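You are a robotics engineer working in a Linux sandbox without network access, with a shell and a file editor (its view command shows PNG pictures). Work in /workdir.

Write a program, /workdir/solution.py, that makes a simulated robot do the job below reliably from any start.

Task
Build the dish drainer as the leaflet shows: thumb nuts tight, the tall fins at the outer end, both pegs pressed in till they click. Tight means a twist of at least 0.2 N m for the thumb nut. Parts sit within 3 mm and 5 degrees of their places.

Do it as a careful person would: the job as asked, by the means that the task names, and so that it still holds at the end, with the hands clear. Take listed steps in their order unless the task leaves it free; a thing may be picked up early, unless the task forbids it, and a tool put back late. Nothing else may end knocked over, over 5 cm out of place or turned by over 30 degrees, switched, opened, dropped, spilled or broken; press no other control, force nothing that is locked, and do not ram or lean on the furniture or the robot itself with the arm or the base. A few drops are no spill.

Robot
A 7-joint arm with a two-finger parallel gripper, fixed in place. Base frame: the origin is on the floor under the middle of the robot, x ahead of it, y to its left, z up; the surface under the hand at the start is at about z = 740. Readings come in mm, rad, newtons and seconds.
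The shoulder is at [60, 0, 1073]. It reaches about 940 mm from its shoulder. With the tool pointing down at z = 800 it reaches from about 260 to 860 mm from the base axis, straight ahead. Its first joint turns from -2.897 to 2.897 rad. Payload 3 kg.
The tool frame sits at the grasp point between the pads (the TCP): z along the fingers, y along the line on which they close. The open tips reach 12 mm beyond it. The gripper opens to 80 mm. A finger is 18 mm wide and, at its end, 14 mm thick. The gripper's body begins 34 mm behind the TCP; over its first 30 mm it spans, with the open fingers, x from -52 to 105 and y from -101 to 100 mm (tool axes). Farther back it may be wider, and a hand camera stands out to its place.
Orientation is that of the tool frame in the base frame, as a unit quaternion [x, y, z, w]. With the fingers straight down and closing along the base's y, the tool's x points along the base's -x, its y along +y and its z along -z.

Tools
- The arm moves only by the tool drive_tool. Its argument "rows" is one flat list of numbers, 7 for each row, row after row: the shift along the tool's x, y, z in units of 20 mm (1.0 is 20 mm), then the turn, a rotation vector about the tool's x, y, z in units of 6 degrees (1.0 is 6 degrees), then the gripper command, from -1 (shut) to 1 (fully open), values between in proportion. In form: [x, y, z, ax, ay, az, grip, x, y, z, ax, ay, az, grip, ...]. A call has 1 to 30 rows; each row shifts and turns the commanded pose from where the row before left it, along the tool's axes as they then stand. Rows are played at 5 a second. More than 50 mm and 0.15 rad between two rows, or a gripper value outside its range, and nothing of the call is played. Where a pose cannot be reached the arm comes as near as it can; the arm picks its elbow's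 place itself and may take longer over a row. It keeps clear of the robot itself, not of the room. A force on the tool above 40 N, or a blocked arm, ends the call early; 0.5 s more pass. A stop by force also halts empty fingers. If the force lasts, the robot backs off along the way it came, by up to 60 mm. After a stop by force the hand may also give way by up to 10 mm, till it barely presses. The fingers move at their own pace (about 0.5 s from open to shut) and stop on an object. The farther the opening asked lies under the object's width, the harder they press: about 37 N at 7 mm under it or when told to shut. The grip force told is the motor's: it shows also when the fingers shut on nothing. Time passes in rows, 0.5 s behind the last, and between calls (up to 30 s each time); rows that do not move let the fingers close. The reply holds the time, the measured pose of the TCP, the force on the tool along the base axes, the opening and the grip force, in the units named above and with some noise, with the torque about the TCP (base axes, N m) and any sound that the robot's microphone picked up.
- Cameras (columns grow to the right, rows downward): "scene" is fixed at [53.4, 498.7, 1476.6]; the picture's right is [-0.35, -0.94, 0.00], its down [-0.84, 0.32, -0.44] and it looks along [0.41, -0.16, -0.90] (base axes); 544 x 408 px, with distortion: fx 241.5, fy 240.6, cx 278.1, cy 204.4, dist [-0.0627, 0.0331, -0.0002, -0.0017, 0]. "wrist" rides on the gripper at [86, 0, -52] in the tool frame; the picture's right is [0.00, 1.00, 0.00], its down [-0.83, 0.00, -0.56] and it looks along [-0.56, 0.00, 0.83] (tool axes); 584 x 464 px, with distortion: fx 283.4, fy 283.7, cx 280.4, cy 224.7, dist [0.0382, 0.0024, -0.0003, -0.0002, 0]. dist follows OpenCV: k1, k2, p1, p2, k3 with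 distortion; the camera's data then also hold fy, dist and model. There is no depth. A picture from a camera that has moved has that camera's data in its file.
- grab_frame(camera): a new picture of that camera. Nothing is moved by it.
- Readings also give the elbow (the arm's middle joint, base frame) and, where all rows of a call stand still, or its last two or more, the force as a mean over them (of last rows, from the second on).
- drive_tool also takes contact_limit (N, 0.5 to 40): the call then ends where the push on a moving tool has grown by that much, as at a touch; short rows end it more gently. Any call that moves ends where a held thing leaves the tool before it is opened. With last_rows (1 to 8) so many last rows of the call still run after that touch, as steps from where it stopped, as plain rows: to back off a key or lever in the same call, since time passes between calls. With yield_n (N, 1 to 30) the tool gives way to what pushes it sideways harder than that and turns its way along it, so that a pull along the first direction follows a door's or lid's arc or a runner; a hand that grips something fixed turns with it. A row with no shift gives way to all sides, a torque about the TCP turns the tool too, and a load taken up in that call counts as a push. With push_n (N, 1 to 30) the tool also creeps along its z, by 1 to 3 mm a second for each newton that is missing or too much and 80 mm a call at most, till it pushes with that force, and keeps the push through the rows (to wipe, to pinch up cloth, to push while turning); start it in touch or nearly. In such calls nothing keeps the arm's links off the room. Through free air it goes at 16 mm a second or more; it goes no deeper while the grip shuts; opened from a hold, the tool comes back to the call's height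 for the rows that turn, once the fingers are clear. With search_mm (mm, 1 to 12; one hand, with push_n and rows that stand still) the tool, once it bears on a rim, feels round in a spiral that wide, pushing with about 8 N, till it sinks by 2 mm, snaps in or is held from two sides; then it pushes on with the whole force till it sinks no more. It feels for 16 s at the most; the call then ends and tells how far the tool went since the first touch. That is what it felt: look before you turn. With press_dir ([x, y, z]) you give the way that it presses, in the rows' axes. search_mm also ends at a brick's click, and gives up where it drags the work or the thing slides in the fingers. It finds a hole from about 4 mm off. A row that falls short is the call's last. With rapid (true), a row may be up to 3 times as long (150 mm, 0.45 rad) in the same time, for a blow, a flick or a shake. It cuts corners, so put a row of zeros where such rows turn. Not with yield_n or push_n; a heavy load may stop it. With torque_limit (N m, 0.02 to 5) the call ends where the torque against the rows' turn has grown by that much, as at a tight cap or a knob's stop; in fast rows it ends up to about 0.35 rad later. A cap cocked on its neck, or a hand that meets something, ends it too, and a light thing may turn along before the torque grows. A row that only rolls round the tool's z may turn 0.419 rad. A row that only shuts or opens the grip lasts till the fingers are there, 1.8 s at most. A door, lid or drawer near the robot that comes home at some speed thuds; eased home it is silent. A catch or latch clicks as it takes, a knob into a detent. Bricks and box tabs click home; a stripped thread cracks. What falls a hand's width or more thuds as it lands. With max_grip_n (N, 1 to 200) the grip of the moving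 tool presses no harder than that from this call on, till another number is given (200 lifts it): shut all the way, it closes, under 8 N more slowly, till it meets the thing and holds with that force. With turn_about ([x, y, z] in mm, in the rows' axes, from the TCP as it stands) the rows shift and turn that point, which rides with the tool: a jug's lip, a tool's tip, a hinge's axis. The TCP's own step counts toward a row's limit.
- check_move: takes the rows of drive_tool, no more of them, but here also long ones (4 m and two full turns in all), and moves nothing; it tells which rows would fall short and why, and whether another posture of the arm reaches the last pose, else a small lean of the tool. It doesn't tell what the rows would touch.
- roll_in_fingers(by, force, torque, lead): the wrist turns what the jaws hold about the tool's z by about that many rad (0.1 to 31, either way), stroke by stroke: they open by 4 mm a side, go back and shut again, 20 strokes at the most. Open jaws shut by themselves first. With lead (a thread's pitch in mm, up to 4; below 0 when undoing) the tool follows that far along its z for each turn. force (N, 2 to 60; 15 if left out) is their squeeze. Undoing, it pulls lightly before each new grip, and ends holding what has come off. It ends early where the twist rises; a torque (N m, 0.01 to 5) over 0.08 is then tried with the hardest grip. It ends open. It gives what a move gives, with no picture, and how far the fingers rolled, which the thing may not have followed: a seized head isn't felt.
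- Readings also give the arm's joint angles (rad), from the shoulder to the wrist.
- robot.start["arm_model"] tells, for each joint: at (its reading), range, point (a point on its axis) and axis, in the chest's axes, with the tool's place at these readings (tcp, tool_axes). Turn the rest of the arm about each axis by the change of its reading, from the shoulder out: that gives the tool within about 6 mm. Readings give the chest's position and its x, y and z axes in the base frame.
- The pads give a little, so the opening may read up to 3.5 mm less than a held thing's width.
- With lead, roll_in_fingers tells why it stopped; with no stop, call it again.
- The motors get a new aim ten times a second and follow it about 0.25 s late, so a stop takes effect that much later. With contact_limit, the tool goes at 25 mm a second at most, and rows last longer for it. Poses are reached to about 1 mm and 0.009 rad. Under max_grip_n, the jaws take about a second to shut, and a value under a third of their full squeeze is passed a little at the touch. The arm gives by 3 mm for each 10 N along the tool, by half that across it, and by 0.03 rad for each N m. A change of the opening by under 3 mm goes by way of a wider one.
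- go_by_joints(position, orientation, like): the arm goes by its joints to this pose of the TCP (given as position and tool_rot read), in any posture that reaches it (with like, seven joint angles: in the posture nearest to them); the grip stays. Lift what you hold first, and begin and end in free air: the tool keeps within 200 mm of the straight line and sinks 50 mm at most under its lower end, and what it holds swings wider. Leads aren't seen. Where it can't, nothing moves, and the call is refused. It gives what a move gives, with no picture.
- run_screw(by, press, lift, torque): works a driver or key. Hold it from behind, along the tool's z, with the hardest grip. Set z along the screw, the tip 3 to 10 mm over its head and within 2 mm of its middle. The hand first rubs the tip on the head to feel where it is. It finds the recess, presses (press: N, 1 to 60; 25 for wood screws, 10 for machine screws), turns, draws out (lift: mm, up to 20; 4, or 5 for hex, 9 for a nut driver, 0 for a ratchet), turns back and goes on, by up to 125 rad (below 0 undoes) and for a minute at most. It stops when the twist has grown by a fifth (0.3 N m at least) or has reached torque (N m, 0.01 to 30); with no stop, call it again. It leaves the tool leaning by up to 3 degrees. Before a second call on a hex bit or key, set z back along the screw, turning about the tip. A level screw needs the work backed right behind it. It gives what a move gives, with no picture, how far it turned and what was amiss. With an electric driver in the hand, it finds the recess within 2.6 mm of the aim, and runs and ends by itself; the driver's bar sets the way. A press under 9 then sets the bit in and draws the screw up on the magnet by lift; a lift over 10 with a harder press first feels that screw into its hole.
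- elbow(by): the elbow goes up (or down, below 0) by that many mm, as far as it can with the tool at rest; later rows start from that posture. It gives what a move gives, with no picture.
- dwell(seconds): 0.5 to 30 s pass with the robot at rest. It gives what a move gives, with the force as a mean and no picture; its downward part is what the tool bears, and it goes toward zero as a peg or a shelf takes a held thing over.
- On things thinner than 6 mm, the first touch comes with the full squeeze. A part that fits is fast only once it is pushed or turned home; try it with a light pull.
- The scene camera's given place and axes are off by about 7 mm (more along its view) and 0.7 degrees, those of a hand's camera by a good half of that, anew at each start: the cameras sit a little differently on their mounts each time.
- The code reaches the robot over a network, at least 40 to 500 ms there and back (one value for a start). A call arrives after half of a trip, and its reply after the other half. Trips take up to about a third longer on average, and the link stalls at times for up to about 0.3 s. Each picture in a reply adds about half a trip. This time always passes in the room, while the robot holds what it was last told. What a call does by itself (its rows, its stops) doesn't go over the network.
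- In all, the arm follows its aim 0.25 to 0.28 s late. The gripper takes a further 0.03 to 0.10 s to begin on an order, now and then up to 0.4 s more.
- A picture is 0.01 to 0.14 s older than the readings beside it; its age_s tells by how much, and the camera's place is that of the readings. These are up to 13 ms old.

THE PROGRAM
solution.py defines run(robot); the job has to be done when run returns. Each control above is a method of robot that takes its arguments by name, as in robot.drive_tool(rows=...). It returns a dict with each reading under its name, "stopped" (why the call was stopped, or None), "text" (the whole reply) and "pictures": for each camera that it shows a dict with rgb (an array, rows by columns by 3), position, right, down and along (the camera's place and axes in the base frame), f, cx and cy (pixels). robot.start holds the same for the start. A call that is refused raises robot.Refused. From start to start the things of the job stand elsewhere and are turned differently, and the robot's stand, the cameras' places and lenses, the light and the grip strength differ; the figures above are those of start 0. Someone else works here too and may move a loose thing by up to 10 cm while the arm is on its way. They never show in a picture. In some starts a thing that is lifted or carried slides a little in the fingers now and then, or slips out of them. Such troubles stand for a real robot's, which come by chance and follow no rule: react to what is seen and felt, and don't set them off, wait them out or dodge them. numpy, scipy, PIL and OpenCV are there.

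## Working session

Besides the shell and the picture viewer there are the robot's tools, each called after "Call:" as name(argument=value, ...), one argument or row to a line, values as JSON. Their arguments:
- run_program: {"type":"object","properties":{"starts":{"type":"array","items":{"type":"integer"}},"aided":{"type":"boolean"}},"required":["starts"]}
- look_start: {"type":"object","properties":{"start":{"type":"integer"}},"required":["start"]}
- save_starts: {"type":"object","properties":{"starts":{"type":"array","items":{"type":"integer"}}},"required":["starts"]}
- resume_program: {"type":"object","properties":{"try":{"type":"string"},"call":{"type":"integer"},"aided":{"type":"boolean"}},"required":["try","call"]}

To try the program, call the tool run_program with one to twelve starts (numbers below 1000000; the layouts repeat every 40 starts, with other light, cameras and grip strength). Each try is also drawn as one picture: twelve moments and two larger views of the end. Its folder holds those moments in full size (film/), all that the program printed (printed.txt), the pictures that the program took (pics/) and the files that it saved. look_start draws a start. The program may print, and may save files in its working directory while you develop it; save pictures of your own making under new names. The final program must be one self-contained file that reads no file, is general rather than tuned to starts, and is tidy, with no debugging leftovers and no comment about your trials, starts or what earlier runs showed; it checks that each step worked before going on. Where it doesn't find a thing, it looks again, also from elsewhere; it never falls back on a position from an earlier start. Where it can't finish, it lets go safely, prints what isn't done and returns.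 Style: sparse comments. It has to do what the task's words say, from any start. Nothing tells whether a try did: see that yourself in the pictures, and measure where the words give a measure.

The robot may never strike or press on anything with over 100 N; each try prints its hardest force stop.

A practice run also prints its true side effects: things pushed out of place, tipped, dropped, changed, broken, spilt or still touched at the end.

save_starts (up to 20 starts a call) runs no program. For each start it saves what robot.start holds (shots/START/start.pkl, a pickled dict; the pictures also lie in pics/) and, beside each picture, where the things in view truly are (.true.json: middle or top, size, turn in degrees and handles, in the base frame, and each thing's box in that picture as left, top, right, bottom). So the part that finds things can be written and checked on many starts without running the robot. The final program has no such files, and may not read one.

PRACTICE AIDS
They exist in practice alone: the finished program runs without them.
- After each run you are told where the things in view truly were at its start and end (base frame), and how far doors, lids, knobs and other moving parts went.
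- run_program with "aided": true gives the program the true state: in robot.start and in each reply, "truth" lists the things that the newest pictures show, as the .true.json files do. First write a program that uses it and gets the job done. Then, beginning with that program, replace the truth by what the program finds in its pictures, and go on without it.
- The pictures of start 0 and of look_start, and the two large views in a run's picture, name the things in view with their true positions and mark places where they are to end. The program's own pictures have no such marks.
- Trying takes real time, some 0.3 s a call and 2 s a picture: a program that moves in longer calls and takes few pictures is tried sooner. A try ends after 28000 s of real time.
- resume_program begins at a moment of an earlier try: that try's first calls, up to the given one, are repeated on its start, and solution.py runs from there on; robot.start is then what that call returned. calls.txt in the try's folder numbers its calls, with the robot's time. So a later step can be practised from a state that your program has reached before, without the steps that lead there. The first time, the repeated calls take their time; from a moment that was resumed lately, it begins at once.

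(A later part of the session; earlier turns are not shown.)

```bash
cd /workdir; wc -l src/*.py; cat src/h_job.py
```

```text
   108 src/a_head.py
   268 src/b_shapes.py
    92 src/c_view.py
   229 src/d_scene.py
   234 src/e_find.py
   153 src/e_later.py
   147 src/f_arm.py
   367 src/g_plan.py
   680 src/h_job.py
    16 src/x_common.py
    32 src/y_dev.py
  2326 total


STEPS = ([('rail', frame(RAIL_MIDDLE, y)) for y in RAIL_SIDES]
         + [('nut', frame(x, y, RAIL_HEIGHT)) for x, y in STUDS]
         + [('tall fin', frame(RAIL_MIDDLE + x, 0, 1.5)) for x in NOTCHES[:3]]
         + [('short fin', frame(RAIL_MIDDLE + x, 0, 1.5)) for x in NOTCHES[3:]]
         + [('holder', frame(*FRAME)), ('divider', frame(*FRAME, 3.3))]
         + [('peg', frame(x, y, -12)) for x, y in SOCKETS])
THREAD_PITCH = 1.0
SNUG, FIRM, TIGHT = 0.1, 0.36, 0.24
TAPS = np.array([frame(yaw=137.5 * i)[:3, 0] * 0.6 * np.sqrt(i) for i in range(1, 13)])
ROCKING = np.array([(0, 0), (-1.5, 0), (1.5, 0), (0, 3), (0, -3), (-1, 2), (1, -2), (0, 0)])


class Scout:
    """Travelling and looking: keeps the scene up to date."""

    def __init__(self, robot):
        self.arm, self.scene = Arm(robot), Scene()
        self.slab = self.held = self.grip = self.in_hand = None
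        self.last_seen, self.counts, self.slab_lost = {}, collections.Counter(), False

    def travel(self, goal):
        arm, load = self.arm, self.held and (self.in_hand, self.held.shape)
        arm.raise_elbow()
        for _ in range(3):
            poses = Room(self.scene, self.held).route(arm.aim, goal, max(arm.opening, arm.width), load)
            if poses:
                break
            note('  WARN no route', to_polar(arm.aim).round(), to_polar(goal).round())  #dbg
            self.back_off()
        else:
            raise Setback('there is no free way')
        arrived = arm.go(*poses, step=49, turn=8.5, still=1)
        self.check_hold()
        if not arrived or norm((arm.pose - goal)[:3, 3]) > 12:
            note('  travel', arm.stopped, (arm.pose - goal)[:3, 3])  #dbg
            self.back_off()
            raise Setback('the arm was stopped on its way')

    def back_off(self):
        arm = self.arm
        arm.aim = arm.pose
        if arm.aim[2, 3] < self.scene.table + 300:
            arm.rise(30, step=15, contact_limit=15)

    def check_hold(self):
        arm = self.arm
        if self.held and (arm.width < 0.3 * self.grip.width or 'left the tool' in (arm.stopped or '')):
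            part, self.held = self.held, None
            note('  LOST', arm.pose[:3, 3], arm.stopped, arm.heard)  #dbg
            part.pose = arm.pose @ self.in_hand
            self.forget(part)
            arm.aim = arm.pose
            arm.rise(max(20, self.scene.table + HEADROOM + 12 - arm.pose[2, 3]), step=20)
            raise Setback(f'the {part.kind} slipped out of the fingers')

    def forget(self, part):
        self.scene.parts.remove(part)
        self.last_seen[part.kind] = np.r_[part.middle[:2], self.scene.table + 20]

    def look(self):
        view = self.arm.look()
        if self.held:
            self.held.pose = view.carried[self.held] = view.tool @ self.in_hand
        return view

    def look_from(self, poses, count=9):
        views, room = [], Room(self.scene, self.held)
        if not self.held:
            self.arm.opening = 80
        for pose in poses:
            if len(views) < count and min(room.gaps(pose, 80)) > 20:
                with contextlib.suppress(Setback):
                    self.travel(pose)
                    views.append(self.look())
        return views

    def look_over(self, point, distance=310):
        ways = ((-55, 30), (0, 12), (55, 30), (0, 48), (25, 52), (-25, 52), (110, 30))
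        return self.look_from([looking_at(point, heading(point - SHOULDER) + turn, slant, distance + further)
                               for further in (0, 70) for turn, slant in ways], 3)

    def look_at_ends(self, part):
        """Looks along a part that lies on its side, from each end that the hand can get to."""
        ways = ((0, 55), (25, 58), (-25, 58), (0, 42), (50, 60), (-50, 60), (30, 42), (-30, 42))
        return [view for end in (part.pose[:3, 2], -part.pose[:3, 2]) for view in self.look_from(
            [looking_at(part.middle, heading(end) + turn, slant, distance)
             for distance in (250, 330) for turn, slant in ways], 1)]

    def survey(self):
        scene, views, start = self.scene, [], to_polar(self.arm.aim)
        self.arm.go(from_polar(*start[:3], np.clip(start[3], -80, 150)))
        bearings = sorted(range(-45, 100, 28), reverse=bool(start[0] > 25))
        for radius, lean in ((440, 10), (520, -5), (380, 0)):
            views += self.look_from([from_polar(b, radius, 1090, 0, 0, lean) for b in bearings])
            if views:
                scene.balance(views)
                self.slab = spot_slab(scene, views)
            if self.slab:
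                break
            bearings.reverse()
        else:
            raise Failed('the slab was not found')
        scene.parts = [self.slab]
        leaflet = spot_leaflet(scene, views, self.slab)
        scene.parts.append(leaflet)
        top = self.slab.pose[:3, 3]
        for ways in (((-70, 29, 280), (0, 6, 270), (0, 52, 270), (70, 29, 280)),
                     ((100, 25, 320), (35, 45, 300), (-35, 15, 300), (-100, 25, 320))):
            views += self.look_from([looking_at(top, heading(top - SHOULDER) + turn, *way)
                                     for turn, *way in ways])
            if calibrate(scene, self.slab, views) > 0.75:
                break
        else:
            raise Failed('the slab could not be measured')
        scene.settle(leaflet, views)
        note('mount', untwist(inv(CAMERA_MOUNT) @ scene.mount), 'table', scene.table, len(views))  #dbg
        take_stock(scene, views, top, 620)
        self.find_all()
        scene.border = cv2.convexHull(np.float32(np.vstack([part.skin[:, :2] for part in scene.parts])))

    def forget_what_is_gone(self, views, target=None):
        """Drops the loose things that are no longer in their places; tells if there were any."""
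        scene, wary = self.scene, self.counts['alarms'] < 2
        gone = [part for part in (scene.parts if wary or target is None else [target])
                if part.kind in ENGAGE and part.seat is None and part is not self.held
                and is_gone(scene, part, views, wary and part is target)]
        for tray in scene.of('rack') + scene.of('stand'):
            load = scene.load_of(tray)
            if set(load) & set(gone):
                gone = list(dict.fromkeys(gone + load + [tray]))
        for part in gone:
            note('  GONE', part.kind, part.middle)  #dbg
            self.forget(part)
        return bool(gone)

    def find_fallen(self, kind, views, place, enough):
        """Searches the pictures for a part that may lie anyhow, and makes sure from close by."""
        scene = self.scene
        guess, likeness = spot_fallen(scene, views, kind, place, 190)
        if likeness < LIKE:
            return False
        scene.parts.append(guess)
        close = self.look_over(guess.middle, 190 + 0.3 * norm(guess.shape.high - guess.shape.low))
        if kind == 'holder' and abs(guess.pose[2, 2]) < 0.7:
            close += self.look_at_ends(guess)
        scene.parts.remove(guess)
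        part, likeness = spot_fallen(scene, close or views, kind, guess.middle, 40, [guess.pose])
        if likeness > enough:
            part.stray = True
            scene.parts.append(part)
        return likeness > enough

    def find(self, kind):
        """Looks from ever more places for a missing thing, first where it was last seen."""
        scene, middle = self.scene, to_polar(self.slab.pose)[0]
        places = [from_polar(middle + turn, radius, scene.table, 0)[:3, 3] for radius, turn in
                  ((700, 25), (700, 0), (720, -25), (680, -45), (400, -40), (350, 0), (400, 40), (650, 50))]
        last = self.last_seen.get(kind)
        if last is not None:
            places = [last] + sorted(places, key=lambda place: norm(place - last))
        for enough, place in itertools.product((0.7, 0.55), places):
            self.counts['searches'] += 1
            views = self.look_over(place, (280, 310, 340)[self.counts['searches'] % 3])
            count = len(scene.of(kind))
            if not views:
                continue
            fallen = last is not None and kind in ENGAGE
            if fallen:
                self.measure(self.slab, *scene.best_views(self.slab, views, 1))
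            found = fallen and self.find_fallen(kind, views, place, enough)
            changed = self.forget_what_is_gone(views)
            if changed or not fallen:
                take_stock(scene, views, place, 280)
            if found or changed or len(scene.of(kind)) > count:
                return
        raise Failed(f'a {kind} was not found')

    def find_all(self):
        """Finds what is missing; the rack is looked at anew if the fins in it do not add up."""
        scene = self.scene
        for _ in range(25):
            missing = list(filter(scene.lacks, STOCK))
            if not missing:
                return
            surplus = any(len(scene.of(kind)) > STOCK[kind] for kind in FIN_HEIGHTS)
            if missing[0] in FIN_HEIGHTS and (surplus or missing[0] not in self.last_seen):
                rack, = scene.of('rack')
                note('  WARN recount')  #dbg
                for part in scene.load_of(rack) + [rack]:
                    self.forget(part)
            else:
                self.find(missing[0])
        raise Failed('the parts could not be told apart')

    def measure(self, base, view):
        """Corrects the pose of the slab or another base; False if it had to be looked for elsewhere."""
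        scene, before, play = self.scene, base.pose, 1 if base is self.slab else 5
        scene.fit(base, [view], before, play * np.array([0.4, 0.4, 0.02, 0.01, 0.01, 0.15]))
        share, count = scene.support(base, [view])
        note('  ' + base.kind, untwist(inv(before) @ base.pose).round(1)[[0, 1, 5]], '%.2f %d' % (share, count))  #dbg
        self.follow_slab()
        if count <= 30 or share > (0.6 if base is self.slab else 0.25):
            return True
        if base is not self.slab:
            self.forget(base)
            raise Setback(f'the {base.kind} has been moved')
        self.relocate_slab()
        return False

    def follow_slab(self):
        for part in self.scene.parts:
            if part.seat is not None:
                part.pose = self.slab.pose @ part.seat

    def relocate_slab(self):
        scene, slab = self.scene, self.slab
        views = self.look_over(slab.middle + 30 * UP, 380)
        others, scene.parts = scene.parts, []
        rough = spot_slab(scene, views)
        scene.parts = others
        trials = [(0.54, slab.pose)]
        for pose in [slab.pose] + ([rough.pose] if rough else []):
            for span, turn in ((12, 4), (2, 1)):
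                slab.pose = pose
                self.follow_slab()
                likeness, pose = scene.settle(slab, views, span, turn), slab.pose
            trials.append((likeness, pose))
        likeness, slab.pose = max(trials, key=lambda trial: trial[0])
        self.follow_slab()
        note('  WARN slab relocated', slab.middle, '%.2f' % likeness)  #dbg
        self.slab_lost = likeness < 0.55
        if self.slab_lost:
            raise (Setback if self.held else Failed)('the slab was lost')


class Hand(Scout):
    """Picking parts up and setting them down."""

    def aim_at(self, part, grip):
        """Measures the part afresh, and returns the pose of the tool for the grip."""
        view = self.look()
        before = part.pose  #dbg
        if self.forget_what_is_gone([view], part):
            self.counts['alarms'] += 1
            self.arm.go(standoff(self.scene, part.pose @ grip.approach), step=15)
            raise Setback('something has been moved')
        self.scene.refine(part, [view])
        note('  seen %.2f' % self.scene.likeness(part, [view]), untwist(inv(before) @ part.pose).round(1))  #dbg
        return part.pose @ grip.approach

    def pick(self, part, grip):
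        arm, tool = self.arm, part.pose @ grip.approach
        note('pick', part.kind, part.middle, 'w', grip.width, 'at', grip.pose[:3, 3].round(), 'tool', to_polar(tool)[3:].round(), 'cost %.0f' % grip.cost)  #dbg
        arm.opening = max(grip.opening, 56)
        try:
            self.travel(standoff(self.scene, tool))
        except Setback:
            grip.cost += 6
            raise
        tool = self.aim_at(part, grip)
        arm.opening = grip.opening
        if arm.go(tool @ frame(z=-36), step=5, still=1, contact_limit=8):
            tool = self.aim_at(part, grip)
            arm.go(tool @ frame(z=-32), tool, step=4, contact_limit=6)
        arrived = norm((arm.pose - tool)[:3, 3]) < 3
        if arrived:
            arm.jaws(0)
        note('  width', arm.width, arm.force, untwist(inv(tool) @ arm.pose).round(1), arm.stopped)  #dbg
        # A part that leans on something may stand askew in the fingers until it is lifted.
        most = grip.opening - 2 if part.stray else grip.width + 1.9
        if arrived and max(1, grip.width - 2.9) < arm.width < most:
            offset = untwist(inv(arm.pose) @ tool) * (1, 0, 1, 0, 1, 0)
            self.held, self.grip, self.in_hand = part, grip, twist(offset) @ inv(grip.pose)
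            wary = {'contact_limit': 4 if part.kind in ROUND else 10} if part.stray else {}
            free = arm.rise(28, step=7, **wary)
            self.check_hold()
            free = free and arm.force[2] > -3.5 and arm.rise(30, step=15)
            self.check_hold()
            note('  lifted', free, arm.width, arm.force) if part.stray else 0  #dbg
            if free and abs(arm.width - grip.width + 0.5) < 2.4:
                return
            arm.go(tool, step=4, contact_limit=8)
        self.let_go(grip.opening)
        self.forget(part)
        self.counts['misses'] += 1
        grip.cost += 3
        raise Setback(f'the {part.kind} could not be picked up')

    def press_along(self, tool, moves, force, opening=0, **options):
        """Presses the finger tips on what is under them at this pose, and takes them through the moves."""
        arm = self.arm
        arm.opening = 56
        self.travel(standoff(self.scene, tool))
        arm.jaws(opening, 10)
        arm.go(tool @ frame(z=-20), step=12)
        touched = not arm.go(tool @ frame(z=8), step=2, contact_limit=3)
        note('  touch', touched, (arm.pose - tool)[:3, 3], arm.force)  #dbg
        if touched:
            path = [move @ arm.aim for move in moves]
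            length = norm((path[0] - arm.aim)[:3, 3])
            arm.go(*path, step=min(4.2, 1 + length / 8), turn=3, push_n=force, **options)
        note('  dragged', (arm.pose - tool)[:3, 3], arm.force, arm.stopped)  #dbg
        arm.rise(70, step=10)

    def drag(self, part):
        """Slides or turns a part that cannot be gripped where it lies."""
< truncated lines 322-362 >
...self.arm.pose - self.tool_for(stop))[:3, 3].round(1), self.arm.force, (self.arm.stopped or '')[8:40])  #dbg
        slack = 15.0 if stop.base is None else 2.0 if self.held.kind == 'nut' else 3.5
        return self.height_over(stop) < slack

    def lower(self, stop):
        self.arm.rise(-self.height_over(stop) - 2.5, step=2 if stop.engage > 8 else 1.2, contact_limit=5)
        return self.is_down(stop)

    def is_on_rim(self, stop):
        return self.height_over(stop) > stop.engage - 4

    def tap_around(self, stop, offsets):
        """Tries places around the aim; dragging a long part over the rim would turn it in the fingers."""
        error = self.height_over(stop) - stop.engage
        if self.held.kind == 'peg' and abs(error) > 1.8:
            # The picture fixes the tip but for its distance, which the touch now tells.
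            ray = self.arm.pose[:3, :3] @ (self.in_hand - self.scene.mount)[:3, 3]
            self.in_hand = shifted(self.in_hand, -error / ray[2] * ray @ self.arm.pose[:3, :3])
            note('  WARN tip', error)  #dbg
        for offset in offsets:
            if self.held.kind == 'rail' and not self.is_on_rim(stop):
                break
            self.arm.rise(4, step=4)
            self.arm.go(shifted(self.tool_for(stop, self.height_over(stop)), offset))
            if self.lower(stop):
                return True
        return False

    def push_down(self, stop, rows, **options):
        down = [float(value) for value in -self.arm.aim[2, :3]]
        self.arm.play([np.zeros(6)] * rows, press_dir=down, **options)
        note('  search' if 'search_mm' in options else '  push')  #dbg
        return self.is_down(stop)

    def work_in(self, stop, scale):
        kind = self.held.kind
        taps = scale * TAPS * (0.6 if kind in ('rail', 'nut') else 1)
        if kind in ('nut', 'peg', 'divider'):
            return self.tap_around(stop, taps)
        taps = taps[:6]
        if kind in FIN_HEIGHTS:
            across = stop.base.pose[:3, 1 if self.is_on_rim(stop) else 0]
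            taps = np.outer((0, -0.7, 0.7, -1.2), scale * across)
        if kind == 'holder':
            # The jaws centre it between them, but not along them.
            taps = np.r_[taps, np.outer((2.4, -2.4, 3.8, -3.8), unit(self.arm.pose[:3, 0] * (1, 1, 0)))]
        if self.tap_around(stop, taps):
            return True
        for _ in range(2):
            if kind == 'rail' and not self.is_on_rim(stop) and self.push_down(stop, 20, push_n=10, yield_n=2):
                return True
            if self.push_down(stop, 5, push_n=8, search_mm=3):
                return True
            if self.is_on_rim(stop):
                break
        return False

    def slide_in(self, stop):
        """Lowers the held part at a stop, feeling for the opening if it catches."""
        for scale in (1.0, 1.4, 1.8):
            self.travel(self.tool_for(stop, stop.engage + 28))
            view = self.look()
            self.scene.fit_held(self.held, view)
            self.in_hand = inv(view.tool) @ self.held.pose
            if stop.base and not self.measure(stop.base, view):
                continue
            for height in (14, 8, 4):
                self.arm.go(self.tool_for(stop, stop.engage + height), step=6, turn=2)
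                self.check_hold()
            if self.lower(stop) or self.lower(stop) or stop.engage and self.work_in(stop, scale):
                return
            self.arm.rise(stop.engage + 20 - self.height_over(stop), step=5)
            self.check_hold()
        raise Setback(f'the {self.held.kind} did not go in')

    def press(self):
        arm = self.arm
        arm.heard = ''
        for _ in range(16):
            arm.rise(-1.3, step=0.7)
            note('  press', arm.force[2], arm.heard)  #dbg
            if 'snap' in arm.heard or 'click' in arm.heard:
                return
            self.check_hold()
            if arm.force[2] > 26:
                break
        arm.rise(30, step=3)
        raise Setback('the peg did not click')

    def set_down(self, stop, doubtful=False):
        part = self.held
        note('  to', stop.base and stop.base.kind, stop.place(stop.pose)[:3, 3].round(), 'up', stop.pose[2, :3].round(1), 'tool', to_polar(self.tool_for(stop))[3:].round())  #dbg
        self.slide_in(stop)
        if stop.final and part.kind == 'peg':
            self.press()
        doubtful = doubtful or stop.rest is not stop.pose or self.height_over(stop) > 3.5
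        self.let_go(release(part.kind, self.grip, stop), stop)
        part.pose, part.stray = stop.place(stop.rest), True
        if doubtful and stop.base is None:
            self.forget(part)

    def put_aside(self):
        """Sets the held part down anywhere, best where it stands upright."""
        part = self.held
        stops = relay_stops(Room(self.scene, part), part.kind)
        for stop in stops:
            stop.cost += 10 * (1 - stop.rest[2, 2])
        _, stop = Planner(self.scene, part, stops).best_stop(inv(self.in_hand), self.grip, 0)
        if stop is None:
            raise Failed(f'there is no room to put the {part.kind} down')
        self.set_down(stop, doubtful=True)

    def bring(self, parts, stops):
        """Takes one of the parts to one of the stops or a relay further; returns the part if it is there."""
        planners = [Planner(self.scene, part, stops) for part in parts]
        for relays in range(4):
            options = [(*planner.best_grip(part.pose, relays), part, planner)
                       for part, planner in zip(parts, planners)]
            _, grip, pose, part, planner = min(options, key=lambda option: option[0])
            if grip:
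                part.pose = pose
                stop = planner.best_stop(grip.pose, grip, relays)[1]
                note('plan', relays) if relays else 0  #dbg
                self.pick(part, grip)
                self.set_down(stop)
                return None if relays else part
        raise NoWay(f'no way was found to pick up the {parts[0].kind}')


class Job(Hand):
    """The steps of the leaflet."""

    def open_steps(self):
        return [(kind, seat) for kind, seat in STEPS
                if not any(part.seat is seat for part in self.scene.parts)]

    def move_holder(self, fin):
        """Brings the holder to where a fin that lies flat can be stood up on its rim."""
        scene, stops = self.scene, []
        holder, = scene.of('holder')
        home = holder.pose
        for stop in relay_stops(Room(scene, holder), 'holder'):
            if stop.pose[2, 2] > 0.99:
                holder.pose = stop.pose
                planner = Planner(scene, fin, rim_stops(holder, fin.kind))
                stop.cost = min(grip.cost + planner.best_stop(grip.pose, grip, 0)[0]
                                for grip in planner.grips if grip.width > 60)
                stops.append(stop)
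        holder.pose = home
        note('move holder', sorted(round(min(s.cost, 99)) for s in stops)[:5])  #dbg
        self.counts['holder moves'] += bool(self.bring([holder], stops))

    def stroke(self, start, span, limit, sink=0.0):
        """Turns the nut by one stroke and goes back; tells if the twist reached the limit."""
        arm, light = self.arm, limit == SNUG
        arm.jaws(0, 9)
        if not light:
            arm.jaws(0)
        if abs(arm.width - 24.8) > 2.5:
            raise Setback('the nut is not on its stud')
        free = arm.roll(span if light else min(span, 60), 20 if light else 3, sink, torque_limit=limit)
        reached = not free and 'torque grew' in arm.stopped
        note('  stroke', limit, '%.0f' % (to_polar(start)[3] - to_polar(arm.pose)[3]), arm.width, arm.force, arm.torque[2], (arm.stopped or '')[8:50])  #dbg
        arm.jaws(34)
        arm.roll(to_polar(arm.aim)[3] - to_polar(start)[3], 23.9)
        arm.go(start)
        return reached

    def screw(self, nut):
        """Runs a nut down its stud, twists it firmly, and tests that it is tight."""
        arm = self.arm
        stud = to_polar(nut.pose @ frame(z=16) @ HAND_DOWN)[:3]
        low, high = Room(self.scene, nut).sweep(from_polar(*stud, 0))
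        start, span = from_polar(*stud, high), high - low
        arm.opening = 36
        self.travel(shifted(start, 45 * UP))
        for height in (25, 12):
            arm.go(shifted(start, height * UP), step=10)
        try:
            arm.go(start, step=3, contact_limit=6)
            note('  sweep', low, high, (arm.pose - start)[:3, 3], arm.stopped)  #dbg
            if arm.pose[2, 3] > start[2, 3] + 3:
                raise Setback('something is in the way of a nut')
            for turned in np.arange(0, 3200, span):
                if self.stroke(start, span, SNUG, THREAD_PITCH * span / 360 + (turned < 300)):
                    self.stroke(start, span, FIRM)
                    self.stroke(start, span, FIRM)
                    if self.stroke(start, span, TIGHT):
                        return
            raise Setback('a nut did not get tight')
        finally:
            self.let_go(36)

    def judge(self, part, views):
        """The misfit of a part in its seat, infinite if it is not seen, and whether it has stuck."""
        scene, seat, fin = self.scene, self.slab.pose @ part.seat, part.kind in FIN_HEIGHTS
        likeness = scene.fit_seated(part, views, seat)
        offset = untwist(inv(seat) @ part.pose)
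        note('  sits', part.kind, offset.round(1), '%.2f' % likeness)  #dbg
        if likeness < (0.55 if fin else 0.35) or part.kind == 'holder' and scene.is_reversed(part, views):
            return np.inf, False
        return misfit(part, seat), fin and (offset[2] > 1.8 or abs(offset[4]) > 2.8)

    def check(self, part, views):
        """Makes sure that a part is in its seat, if in doubt from close by; else its step is open again."""
        error, stuck = self.judge(part, views) if views else (np.inf, False)
        for again in range(4):
            if not stuck and (again or error < 0.9):
                break
            if again:
                with contextlib.suppress(Setback):
                    self.nudge(part)
            views = self.look_over(part.middle, 230)
            self.scene.settle(self.slab, views, 1, 0.3)
            self.follow_slab()
            error, stuck = self.judge(part, views)
        self.follow_slab()
        if error > 0.9:
            note('  WARN not seated', part.kind)  #dbg
            if stuck:
                self.counts['second tries'] = 2
            self.forget(part)

    def finish(self, part, seat):
        """Fastens and checks a part that has been put in its seat."""
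        part.seat = seat
        self.follow_slab()
        try:
            if part.kind == 'nut':
                self.screw(part)
            view = self.look()
            self.measure(self.slab, view)
            # From one side alone, a part that is caught above its seat can look right.
            self.check(part, [] if part.kind in CAUGHT else [view])
        except (Failed, Setback):
            self.forget(part)
            raise

    def lies_in(self, part, seat):
        """Whether a part is in a seat, or so nearly that it can be brought home there."""
        pose = self.slab.pose @ seat
        if part.kind in ROUND:
            return norm((part.middle - pose[:3, 3])[:2]) < 4 and abs(part.pose[2, 2]) > 0.9
        return misfit(part, pose) < (3 if part.kind in FIN_HEIGHTS else 1.2)

    def make_way(self, part):
        """Changes things so that a part for which no plan was found can be brought to its seat."""
        if self.forget_what_is_gone(self.look_over(part.middle)):
            return
        spare_rim = self.scene.loose('holder') and not self.counts['holder moves']
        if part.kind in FIN_HEIGHTS and spare_rim and Planner(self.scene, part, []).can_grip(part.pose):
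            self.move_holder(part)
        else:
            self.drag(part)

    def attempt(self, kind, seat):
        stuck = self.held
        if stuck:
            self.put_aside()
        if self.slab_lost:
            self.relocate_slab()
        if stuck:
            return self.inspect()
        self.find_all()
        loose = self.scene.loose(kind)
        there = [part for part in loose if self.lies_in(part, seat)]
        parts = there or [part for part in loose if part.stray] or loose
        self.counts['second tries'] += bool(there)
        if there and self.counts['second tries'] % 3:
            note('  WARN there', kind)  #dbg
            if kind == 'peg':
                self.nudge(there[0])
            return self.finish(there[0], seat)
        if self.counts['misses'] > 2 and parts[0].stray and not there:
            return self.drag(parts[0])
        try:
            part = self.bring(parts, seat_stops(self.slab, kind, seat))
        except NoWay:
            return None if there else self.make_way(parts[0])
        if part:
            self.finish(part, seat)

    def install(self, kind, seat):
        """Works on a step till it is done, or an earlier one has to be done again."""
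        for _ in range(20):
            try:
                self.attempt(kind, seat)
            except Setback as setback:
                print(f'Trying again: {setback}.')
                note('  SETBACK', setback)  #dbg
            if not any(first is seat for _, first in self.open_steps()[:1]):
                self.counts.clear()
                return
        raise Failed(f'the {kind} could not be put in its place')

    def inspect(self):
        """Looks the drainer over for parts that have been pushed out of place."""
        views = [view for x in (-60, 120) for view in self.look_over(carry(self.slab.pose, (x, 0, 45)))]
        self.scene.settle(self.slab, views, 2, 1)
        self.follow_slab()
        for part in list(self.scene.parts):
            if part.seat is not None and part.kind not in ('rail', 'nut', 'peg'):
                self.check(part, self.scene.best_views(part, views, 3))

    def give_up(self):
        troubles = Failed, Setback, self.arm.robot.Refused
        with contextlib.suppress(*troubles):
            if self.held:
                self.put_aside()
        with contextlib.suppress(*troubles):
            if self.held:
                self.arm.rise(self.scene.table - self.arm.pose[2, 3], step=4, contact_limit=4)
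                self.let_go(self.grip.opening)


def run(robot):
    robot = Spy(robot)  #dbg
    grips.cache_clear()
    job = Job(robot)
    try:
        job.survey()
        for _ in range(2 * len(STEPS)):
            job.install(*job.open_steps()[0])
            if not job.open_steps():
                job.inspect()
            if not job.open_steps():
                print('The drainer is built.')
                return
    except (Failed, Setback, robot.Refused) as trouble:
        print(f'Stopped: {trouble}.')
        job.give_up()
    print('Not done:', ', '.join(kind for kind, _ in job.open_steps()))
```

```bash
cd /workdir; sed -n 318,366p src/h_job.py; cat src/f_arm.py; cat tmp/tap_tail.py; cat tmp/sm.py
```

```text
        """Presses a peg home, or draws a fin that has stuck upright and rocks it down."""
        shifts = np.zeros((8, 3))
        if part.kind in FIN_HEIGHTS:
            upright = (19 - FIN_HEIGHTS[part.kind]) * part.pose[:3, 2] * (1, 1, 0)
            shifts = upright + ROCKING @ self.slab.pose[:3, :2].T
        moves = [frame(*shift) for shift in shifts]
        tool = press_spot(Room(self.scene, part), part, moves[:1])
        note('  WARN nudge', part.kind, shifts[0], tool is not None)  #dbg
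        if tool is None:
            raise Setback(f'there is no room to press on the {part.kind}')
        self.press_along(tool, moves, 20 if part.kind == 'peg' else 5)

    def let_go(self, opening, stop=None):
        arm = self.arm
        arm.jaws(opening)
        self.held = None
        if stop and stop.lean:
            # A fin that went in leaning can stick so; the finger tips brush it upright.
            pivot = rigid(stop.base.pose[:3, :3], arm.aim[:3, 3] + 30 * UP)
            arm.go(pivot @ frame(pitch=0.75 * stop.lean) @ inv(pivot) @ arm.aim, turn=1.5, contact_limit=8)
        arm.go(arm.aim @ frame(z=-24), step=6)
        arm.go(arm.aim @ frame(z=-40), step=20, still=2)

    def tool_for(self, stop, height=0.0):
        return shifted(stop.place(stop.pose) @ inv(self.in_hand), height * UP)

    def height_over(self, stop):
        return self.arm.pose[2, 3] - self.tool_for(stop)[2, 3]

    def is_down(self, stop):
        self.check_hold()
        note('  down', (self.arm.pose - self.tool_for(stop))[:3, 3].round(1), self.arm.force, (self.arm.stopped or '')[8:40])  #dbg
        slack = 15.0 if stop.base is None else 2.0 if self.held.kind == 'nut' else 3.5
        return self.height_over(stop) < slack

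    def lower(self, stop):
        self.arm.rise(-self.height_over(stop) - 2.5, step=2 if stop.engage > 8 else 1.2, contact_limit=5)
        return self.is_down(stop)

    def is_on_rim(self, stop):
        return self.height_over(stop) > stop.engage - 4

    def tap_around(self, stop, offsets):
        """Tries places around the aim; dragging a long part over the rim would turn it in the fingers."""
        error = self.height_over(stop) - stop.engage
        if self.held.kind == 'peg' and abs(error) > 1.8:
            # The picture fixes the tip but for its distance, which the touch now tells.
            ray = self.arm.pose[:3, :3] @ (self.in_hand - self.scene.mount)[:3, 3]
            self.in_hand = shifted(self.in_hand, -error / ray[2] * ray @ self.arm.pose[:3, :3])


# The least and the most of the arm's stretch, the wrist's bend and the last joint's turn.
ARM_LIMITS = np.array([(215.0, -30.0, -113.0), (716.0, 173.0, 200.0)])
ARM_MARGINS = np.array([(10.0, 5.0, 13.0), (-5.0, -8.0, -25.0)])


def to_polar(tool):
    """Azimuth, radius, height, turn of the wrist, and the tool's lean on two axes."""
    out = tool[:3, 3] - SHOULDER
    axes = (frame(yaw=-heading(out)) @ tool @ HAND_DOWN)[:3, :3]
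    lean = np.cross(UP, axes[:, 2])
    lean *= angle(UP, axes[:, 2]) / max(norm(lean), 1e-9)
    turn = heading(Rotation.from_rotvec(-lean, degrees=True).apply(axes[:, 0]))
    return np.array([heading(out), norm(out[:2]), tool[2, 3], (turn + 135) % 360 - 135, *lean[:2]])


def from_polar(azimuth, radius, height, turn, side=0.0, inward=0.0):
    return (frame(*SHOULDER[:2], yaw=azimuth) @ twist([radius, 0, height, side, inward, 0])
            @ frame(yaw=turn) @ HAND_DOWN)


def posture(tool, margin=1.0):
    """The elbow, the two wrist joints and the last joint's turn for this pose; None if out of reach."""
    fingers = tool[:3, 2]
    hub = tool[:3, 3] - 207 * fingers - SHOULDER
    left = unit(cross(UP, hub))
    out = unit(cross(fingers, left))
    for _ in range(3):
        wrist = hub - 88 * out
        span, left = np.clip(norm(wrist), 200, 718), unit(cross(UP, wrist))
        along = (326.6 ** 2 - 392.8 ** 2 + span ** 2) / (2 * span)
        elbow = unit(wrist) * along + cross(unit(wrist), left) * np.sqrt(326.6 ** 2 - along ** 2)
        forearm = unit(wrist - elbow + 0.215 * cross(left, wrist - elbow))
        hinge = cross(forearm, fingers)
        hinge = hinge * (1 if hinge @ left > -0.25 * norm(hinge) else -1) + 0.1 * left
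        out = unit(cross(fingers, hinge))
    bend = np.degrees(np.arctan2(forearm @ out, forearm @ fingers))
    turn = np.degrees(np.arctan2(-tool[:3, 0] @ cross(out, fingers), -tool[:3, 0] @ out))
    state = np.array([norm(wrist), bend, (turn + 135) % 360 - 135])
    least, most = ARM_LIMITS + margin * ARM_MARGINS
    if (state < least).any() or (state > most).any():
        return None
    return SHOULDER + elbow, SHOULDER + wrist, SHOULDER + hub, state[2]


def unwound(tool):
    """The polar form of a pose, with the turn counted the way the last joint goes."""
    polar, joints = to_polar(tool), posture(tool, -1.0)
    if joints:
        polar[3] += 360 * round((joints[3] - polar[3]) / 360)
    return polar


class Arm:
    """Moves the tool through poses given in the frame in which the pictures are measured."""

    def __init__(self, robot):
        self.robot, self.heard = robot, ''
        self.read(robot.start)
        self.see(robot.start)
        self.aim, self.doubt, self.opening = self.pose, 1.0, self.width

    def read(self, reply):
        self.reading = rigid(Rotation.from_quat(reply['tool_rot']).as_matrix(), reply['position'])
        self.force, self.width = np.array(reply['force']), reply['grip_width']
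        self.torque = np.array(reply['torque'])  #dbg
        self.stopped, self.elbow = reply.get('stopped'), reply['elbow']
        self.heard += str(reply.get('heard') or '')

    def see(self, reply):
        view = View(reply['pictures']['wrist'], self.width)
        self.bias = view.tool[:3, 3] - self.reading[:3, 3]
        return view

    def look(self):
        return self.see(self.robot.grab_frame(camera='wrist'))

    @property
    def pose(self):
        return shifted(self.reading, self.bias)

    def play(self, rows, **options):
        grip = float(np.clip(self.opening / 40 - 1, -1, 1))
        for first in range(0, len(rows), 30):
            flat = [float(value) for row in rows[first:first + 30] for value in (*row, grip)]
            self.read(self.robot.drive_tool(rows=flat, **options))
            if self.stopped and "row's line" in self.stopped:
                self.aim = shifted(self.aim, UP * (self.pose[2, 3] - self.aim[2, 3]))
                return False
            if self.stopped or 'push_n' in options:
                self.aim, self.doubt = self.pose, 12.0
                return not self.stopped
        # Each stop scatters a little, so the commanded pose is estimated from several of them.
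        steps = 20 * norm(np.array(rows)[:, :3], axis=1)
        self.doubt += (0.003 * steps.sum()) ** 2 + 0.02
        if steps.any() and norm(self.force) < 2.5:
            gain = self.doubt / (self.doubt + 0.36 + (0.035 * steps.max()) ** 2)
            error = np.clip(untwist(inv(self.aim) @ self.pose), -4 - self.doubt, 4 + self.doubt)
            self.aim = self.aim @ twist(error * np.repeat([gain, 0.15], 3))
            self.doubt *= 1 - gain
        return True

    def go(self, *poses, step=45.0, turn=8.0, still=0, **options):
        """Goes through the poses in straight lines; False if the move was stopped."""
        rows = []
        for pose in poses:
            way = untwist(inv(self.aim) @ pose)
            count = int(max(1, np.ceil(norm(way[:3]) / step), np.ceil(norm(way[3:]) / turn)))
            for i in range(count):
                shift = Rotation.from_rotvec(-way[3:] * i / count, degrees=True).apply(way[:3])
                rows.append(np.r_[shift / 20, way[3:] / 6] / count)
            self.aim = pose
        return self.play(rows + [np.zeros(6)] * still, **options)

    def rise(self, by, **options):
        return self.go(shifted(self.aim, by * UP), **options)

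    def roll(self, by, step, sink=0.0, **options):
        count = int(np.ceil(abs(by) / step)) or 1
        self.aim = self.aim @ frame(z=sink, yaw=by)
        row = np.array([0, 0, sink / 20, 0, 0, by / 6]) / count
        return self.play([row] * count, **options)

    def raise_elbow(self):
        """The elbow drifts sideways in time, which costs reach; this brings it back on top."""
        joints = posture(self.pose, -3.0)
        sag = joints[0][2] - self.elbow[2] if joints else 0.0
        if sag > 25:
            before = self.pose  #dbg
            with contextlib.suppress(self.robot.Refused):
                self.read(self.robot.elbow(by=float(sag)))
            note('  elbow %.0f -> %.0f' % (sag, joints[0][2] - self.elbow[2]), untwist(inv(before) @ self.pose).round(1), self.stopped)  #dbg
            self.doubt += 1

    def jaws(self, opening, squeeze=200):
        self.opening = opening
        self.play([np.zeros(6)], max_grip_n=squeeze)


def looking_at(point, bearing, slant, distance):
    """The pose of the tool from which the camera sees the point, clear of the fingers."""
    tool = frame(yaw=bearing, pitch=34 - slant) @ HAND_DOWN
    camera = tool @ CAMERA_MOUNT
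    return shifted(tool, point - distance * (camera[:3, 2] - 0.15 * camera[:3, 1]) - camera[:3, 3])



def run(robot):
  try:
    robot=Spy(robot); job=Job(robot); job.survey(); sc=job.scene; arm=job.arm
    seats=[s for k,s in STEPS if k=='peg']
    for seat,(step,limit) in zip(seats,((1.2,5),(0.6,2.5))):
        peg=sc.loose('peg')[0]; P=Planner(sc,peg,seat_stops(job.slab,'peg',seat)); _,g,peg.pose=P.best_grip(peg.pose,0)
        stop=P.best_stop(g.pose,g,0)[1]; job.pick(peg,g)
        def refit():
            job.travel(job.tool_for(stop,stop.engage+28)); v=job.look(); sc.fit_held(peg,v); job.in_hand=inv(v.tool)@peg.pose
            T=[t for t in robot.truth if t['name']=='drying peg' and t['centre'][2]>820]
            note('TEST true',[(t['centre'],t['tilt']) for t in T],'mine',peg.middle,angle(peg.pose[:3,2],UP))
        refit()
        for rnd in range(3):
            off=11*job.slab.pose[:3,0]
            arm.go(shifted(job.tool_for(stop,stop.engage+4),off),step=6,turn=2)
            for i in range(6):
                arm.rise(-job.height_over(stop)-2.5,step=step,contact_limit=limit); h=job.height_over(stop)
                arm.rise(4,step=4); arm.go(shifted(job.tool_for(stop,job.height_over(stop)),off))
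            note('TEST taps',step,limit,h); refit()
        job.set_down(stop); job.finish(peg,seat)
  except Exception: note(traceback.format_exc())
  note('END')
import sys,glob,re
nums=lambda s:[float(x) for x in re.findall(r'-?\d+\.?\d*',s)]
for d in sorted(sum([glob.glob('/workdir/runs/%s*'%a) for a in sys.argv[1:]],[])):
    try: L=open(d+'/log.txt').read().splitlines()
    except: print(d,'no log'); continue
    print('==',d.split('/')[-1],L[-1].strip())
    cur=''; n=0; pic=''; out=[]
    for i,l in enumerate(L):
        w=l.split()
        if '[p' in l: pic=w[1][2:6]
        if ' pick ' in l: cur=' '.join(w[2:4]).split('[')[0][:7]; n=0
        bad=any(k in l for k in('GONE','LOST','travel','Error','File "','WARN','FAILED','move holder',' rack ' if i>35 else '@@')) or ('HEARD' in l and 'snap' not in l and 'thud' not in l)
        if 'SETBACK' in l and 'slipped' not in l and 'moved' not in l: bad=True
        if 'LOST' in l: l=w[0]+' SLIP '+l[l.index('['):l.index(']')+1]
        if 'fallen' in l and 'fallen' not in ''.join(L[i+1:i+6]): bad=True
        if ' to ' in l and 'slab' not in l: bad=True
        if 'found' in l and i>35: bad=True
        if 'down [' in l: n+=1; bad=n==12
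        if 'sits' in l:
            v=nums(l.split('[')[1]); bad=max(map(abs,v[:6]))>3 or v[6]<0.5
        if 'in hand' in l:
            v=nums(l.split('hand')[1]); bad=len(v)==11 and (max(v[:5])<0.45 or max(map(abs,v[5:]))>2.5)
        if '  slab [' in l: v=nums(l.split('[')[1]); bad=max(map(abs,v[:2]))>2.5 or v[3]<0.6
        if 'seen' in l: v=nums(l.split('seen')[1]); bad=v[0]<0.5 or max(map(abs,v[1:]))>5
        if bad and not('no route' in l and 'no route' in L[i-1]): out.append(' '.join(['  ',cur,pic,re.sub(r'\.(?=[ \]])','',re.sub(' +',' ',l.split(' in row')[0])).replace('-0 ','0 ')[:110]]))
    print(*out[:30],sep='\n') if out else 0
    if len(out)>30: print('   ...',len(out)-30,'more')
```

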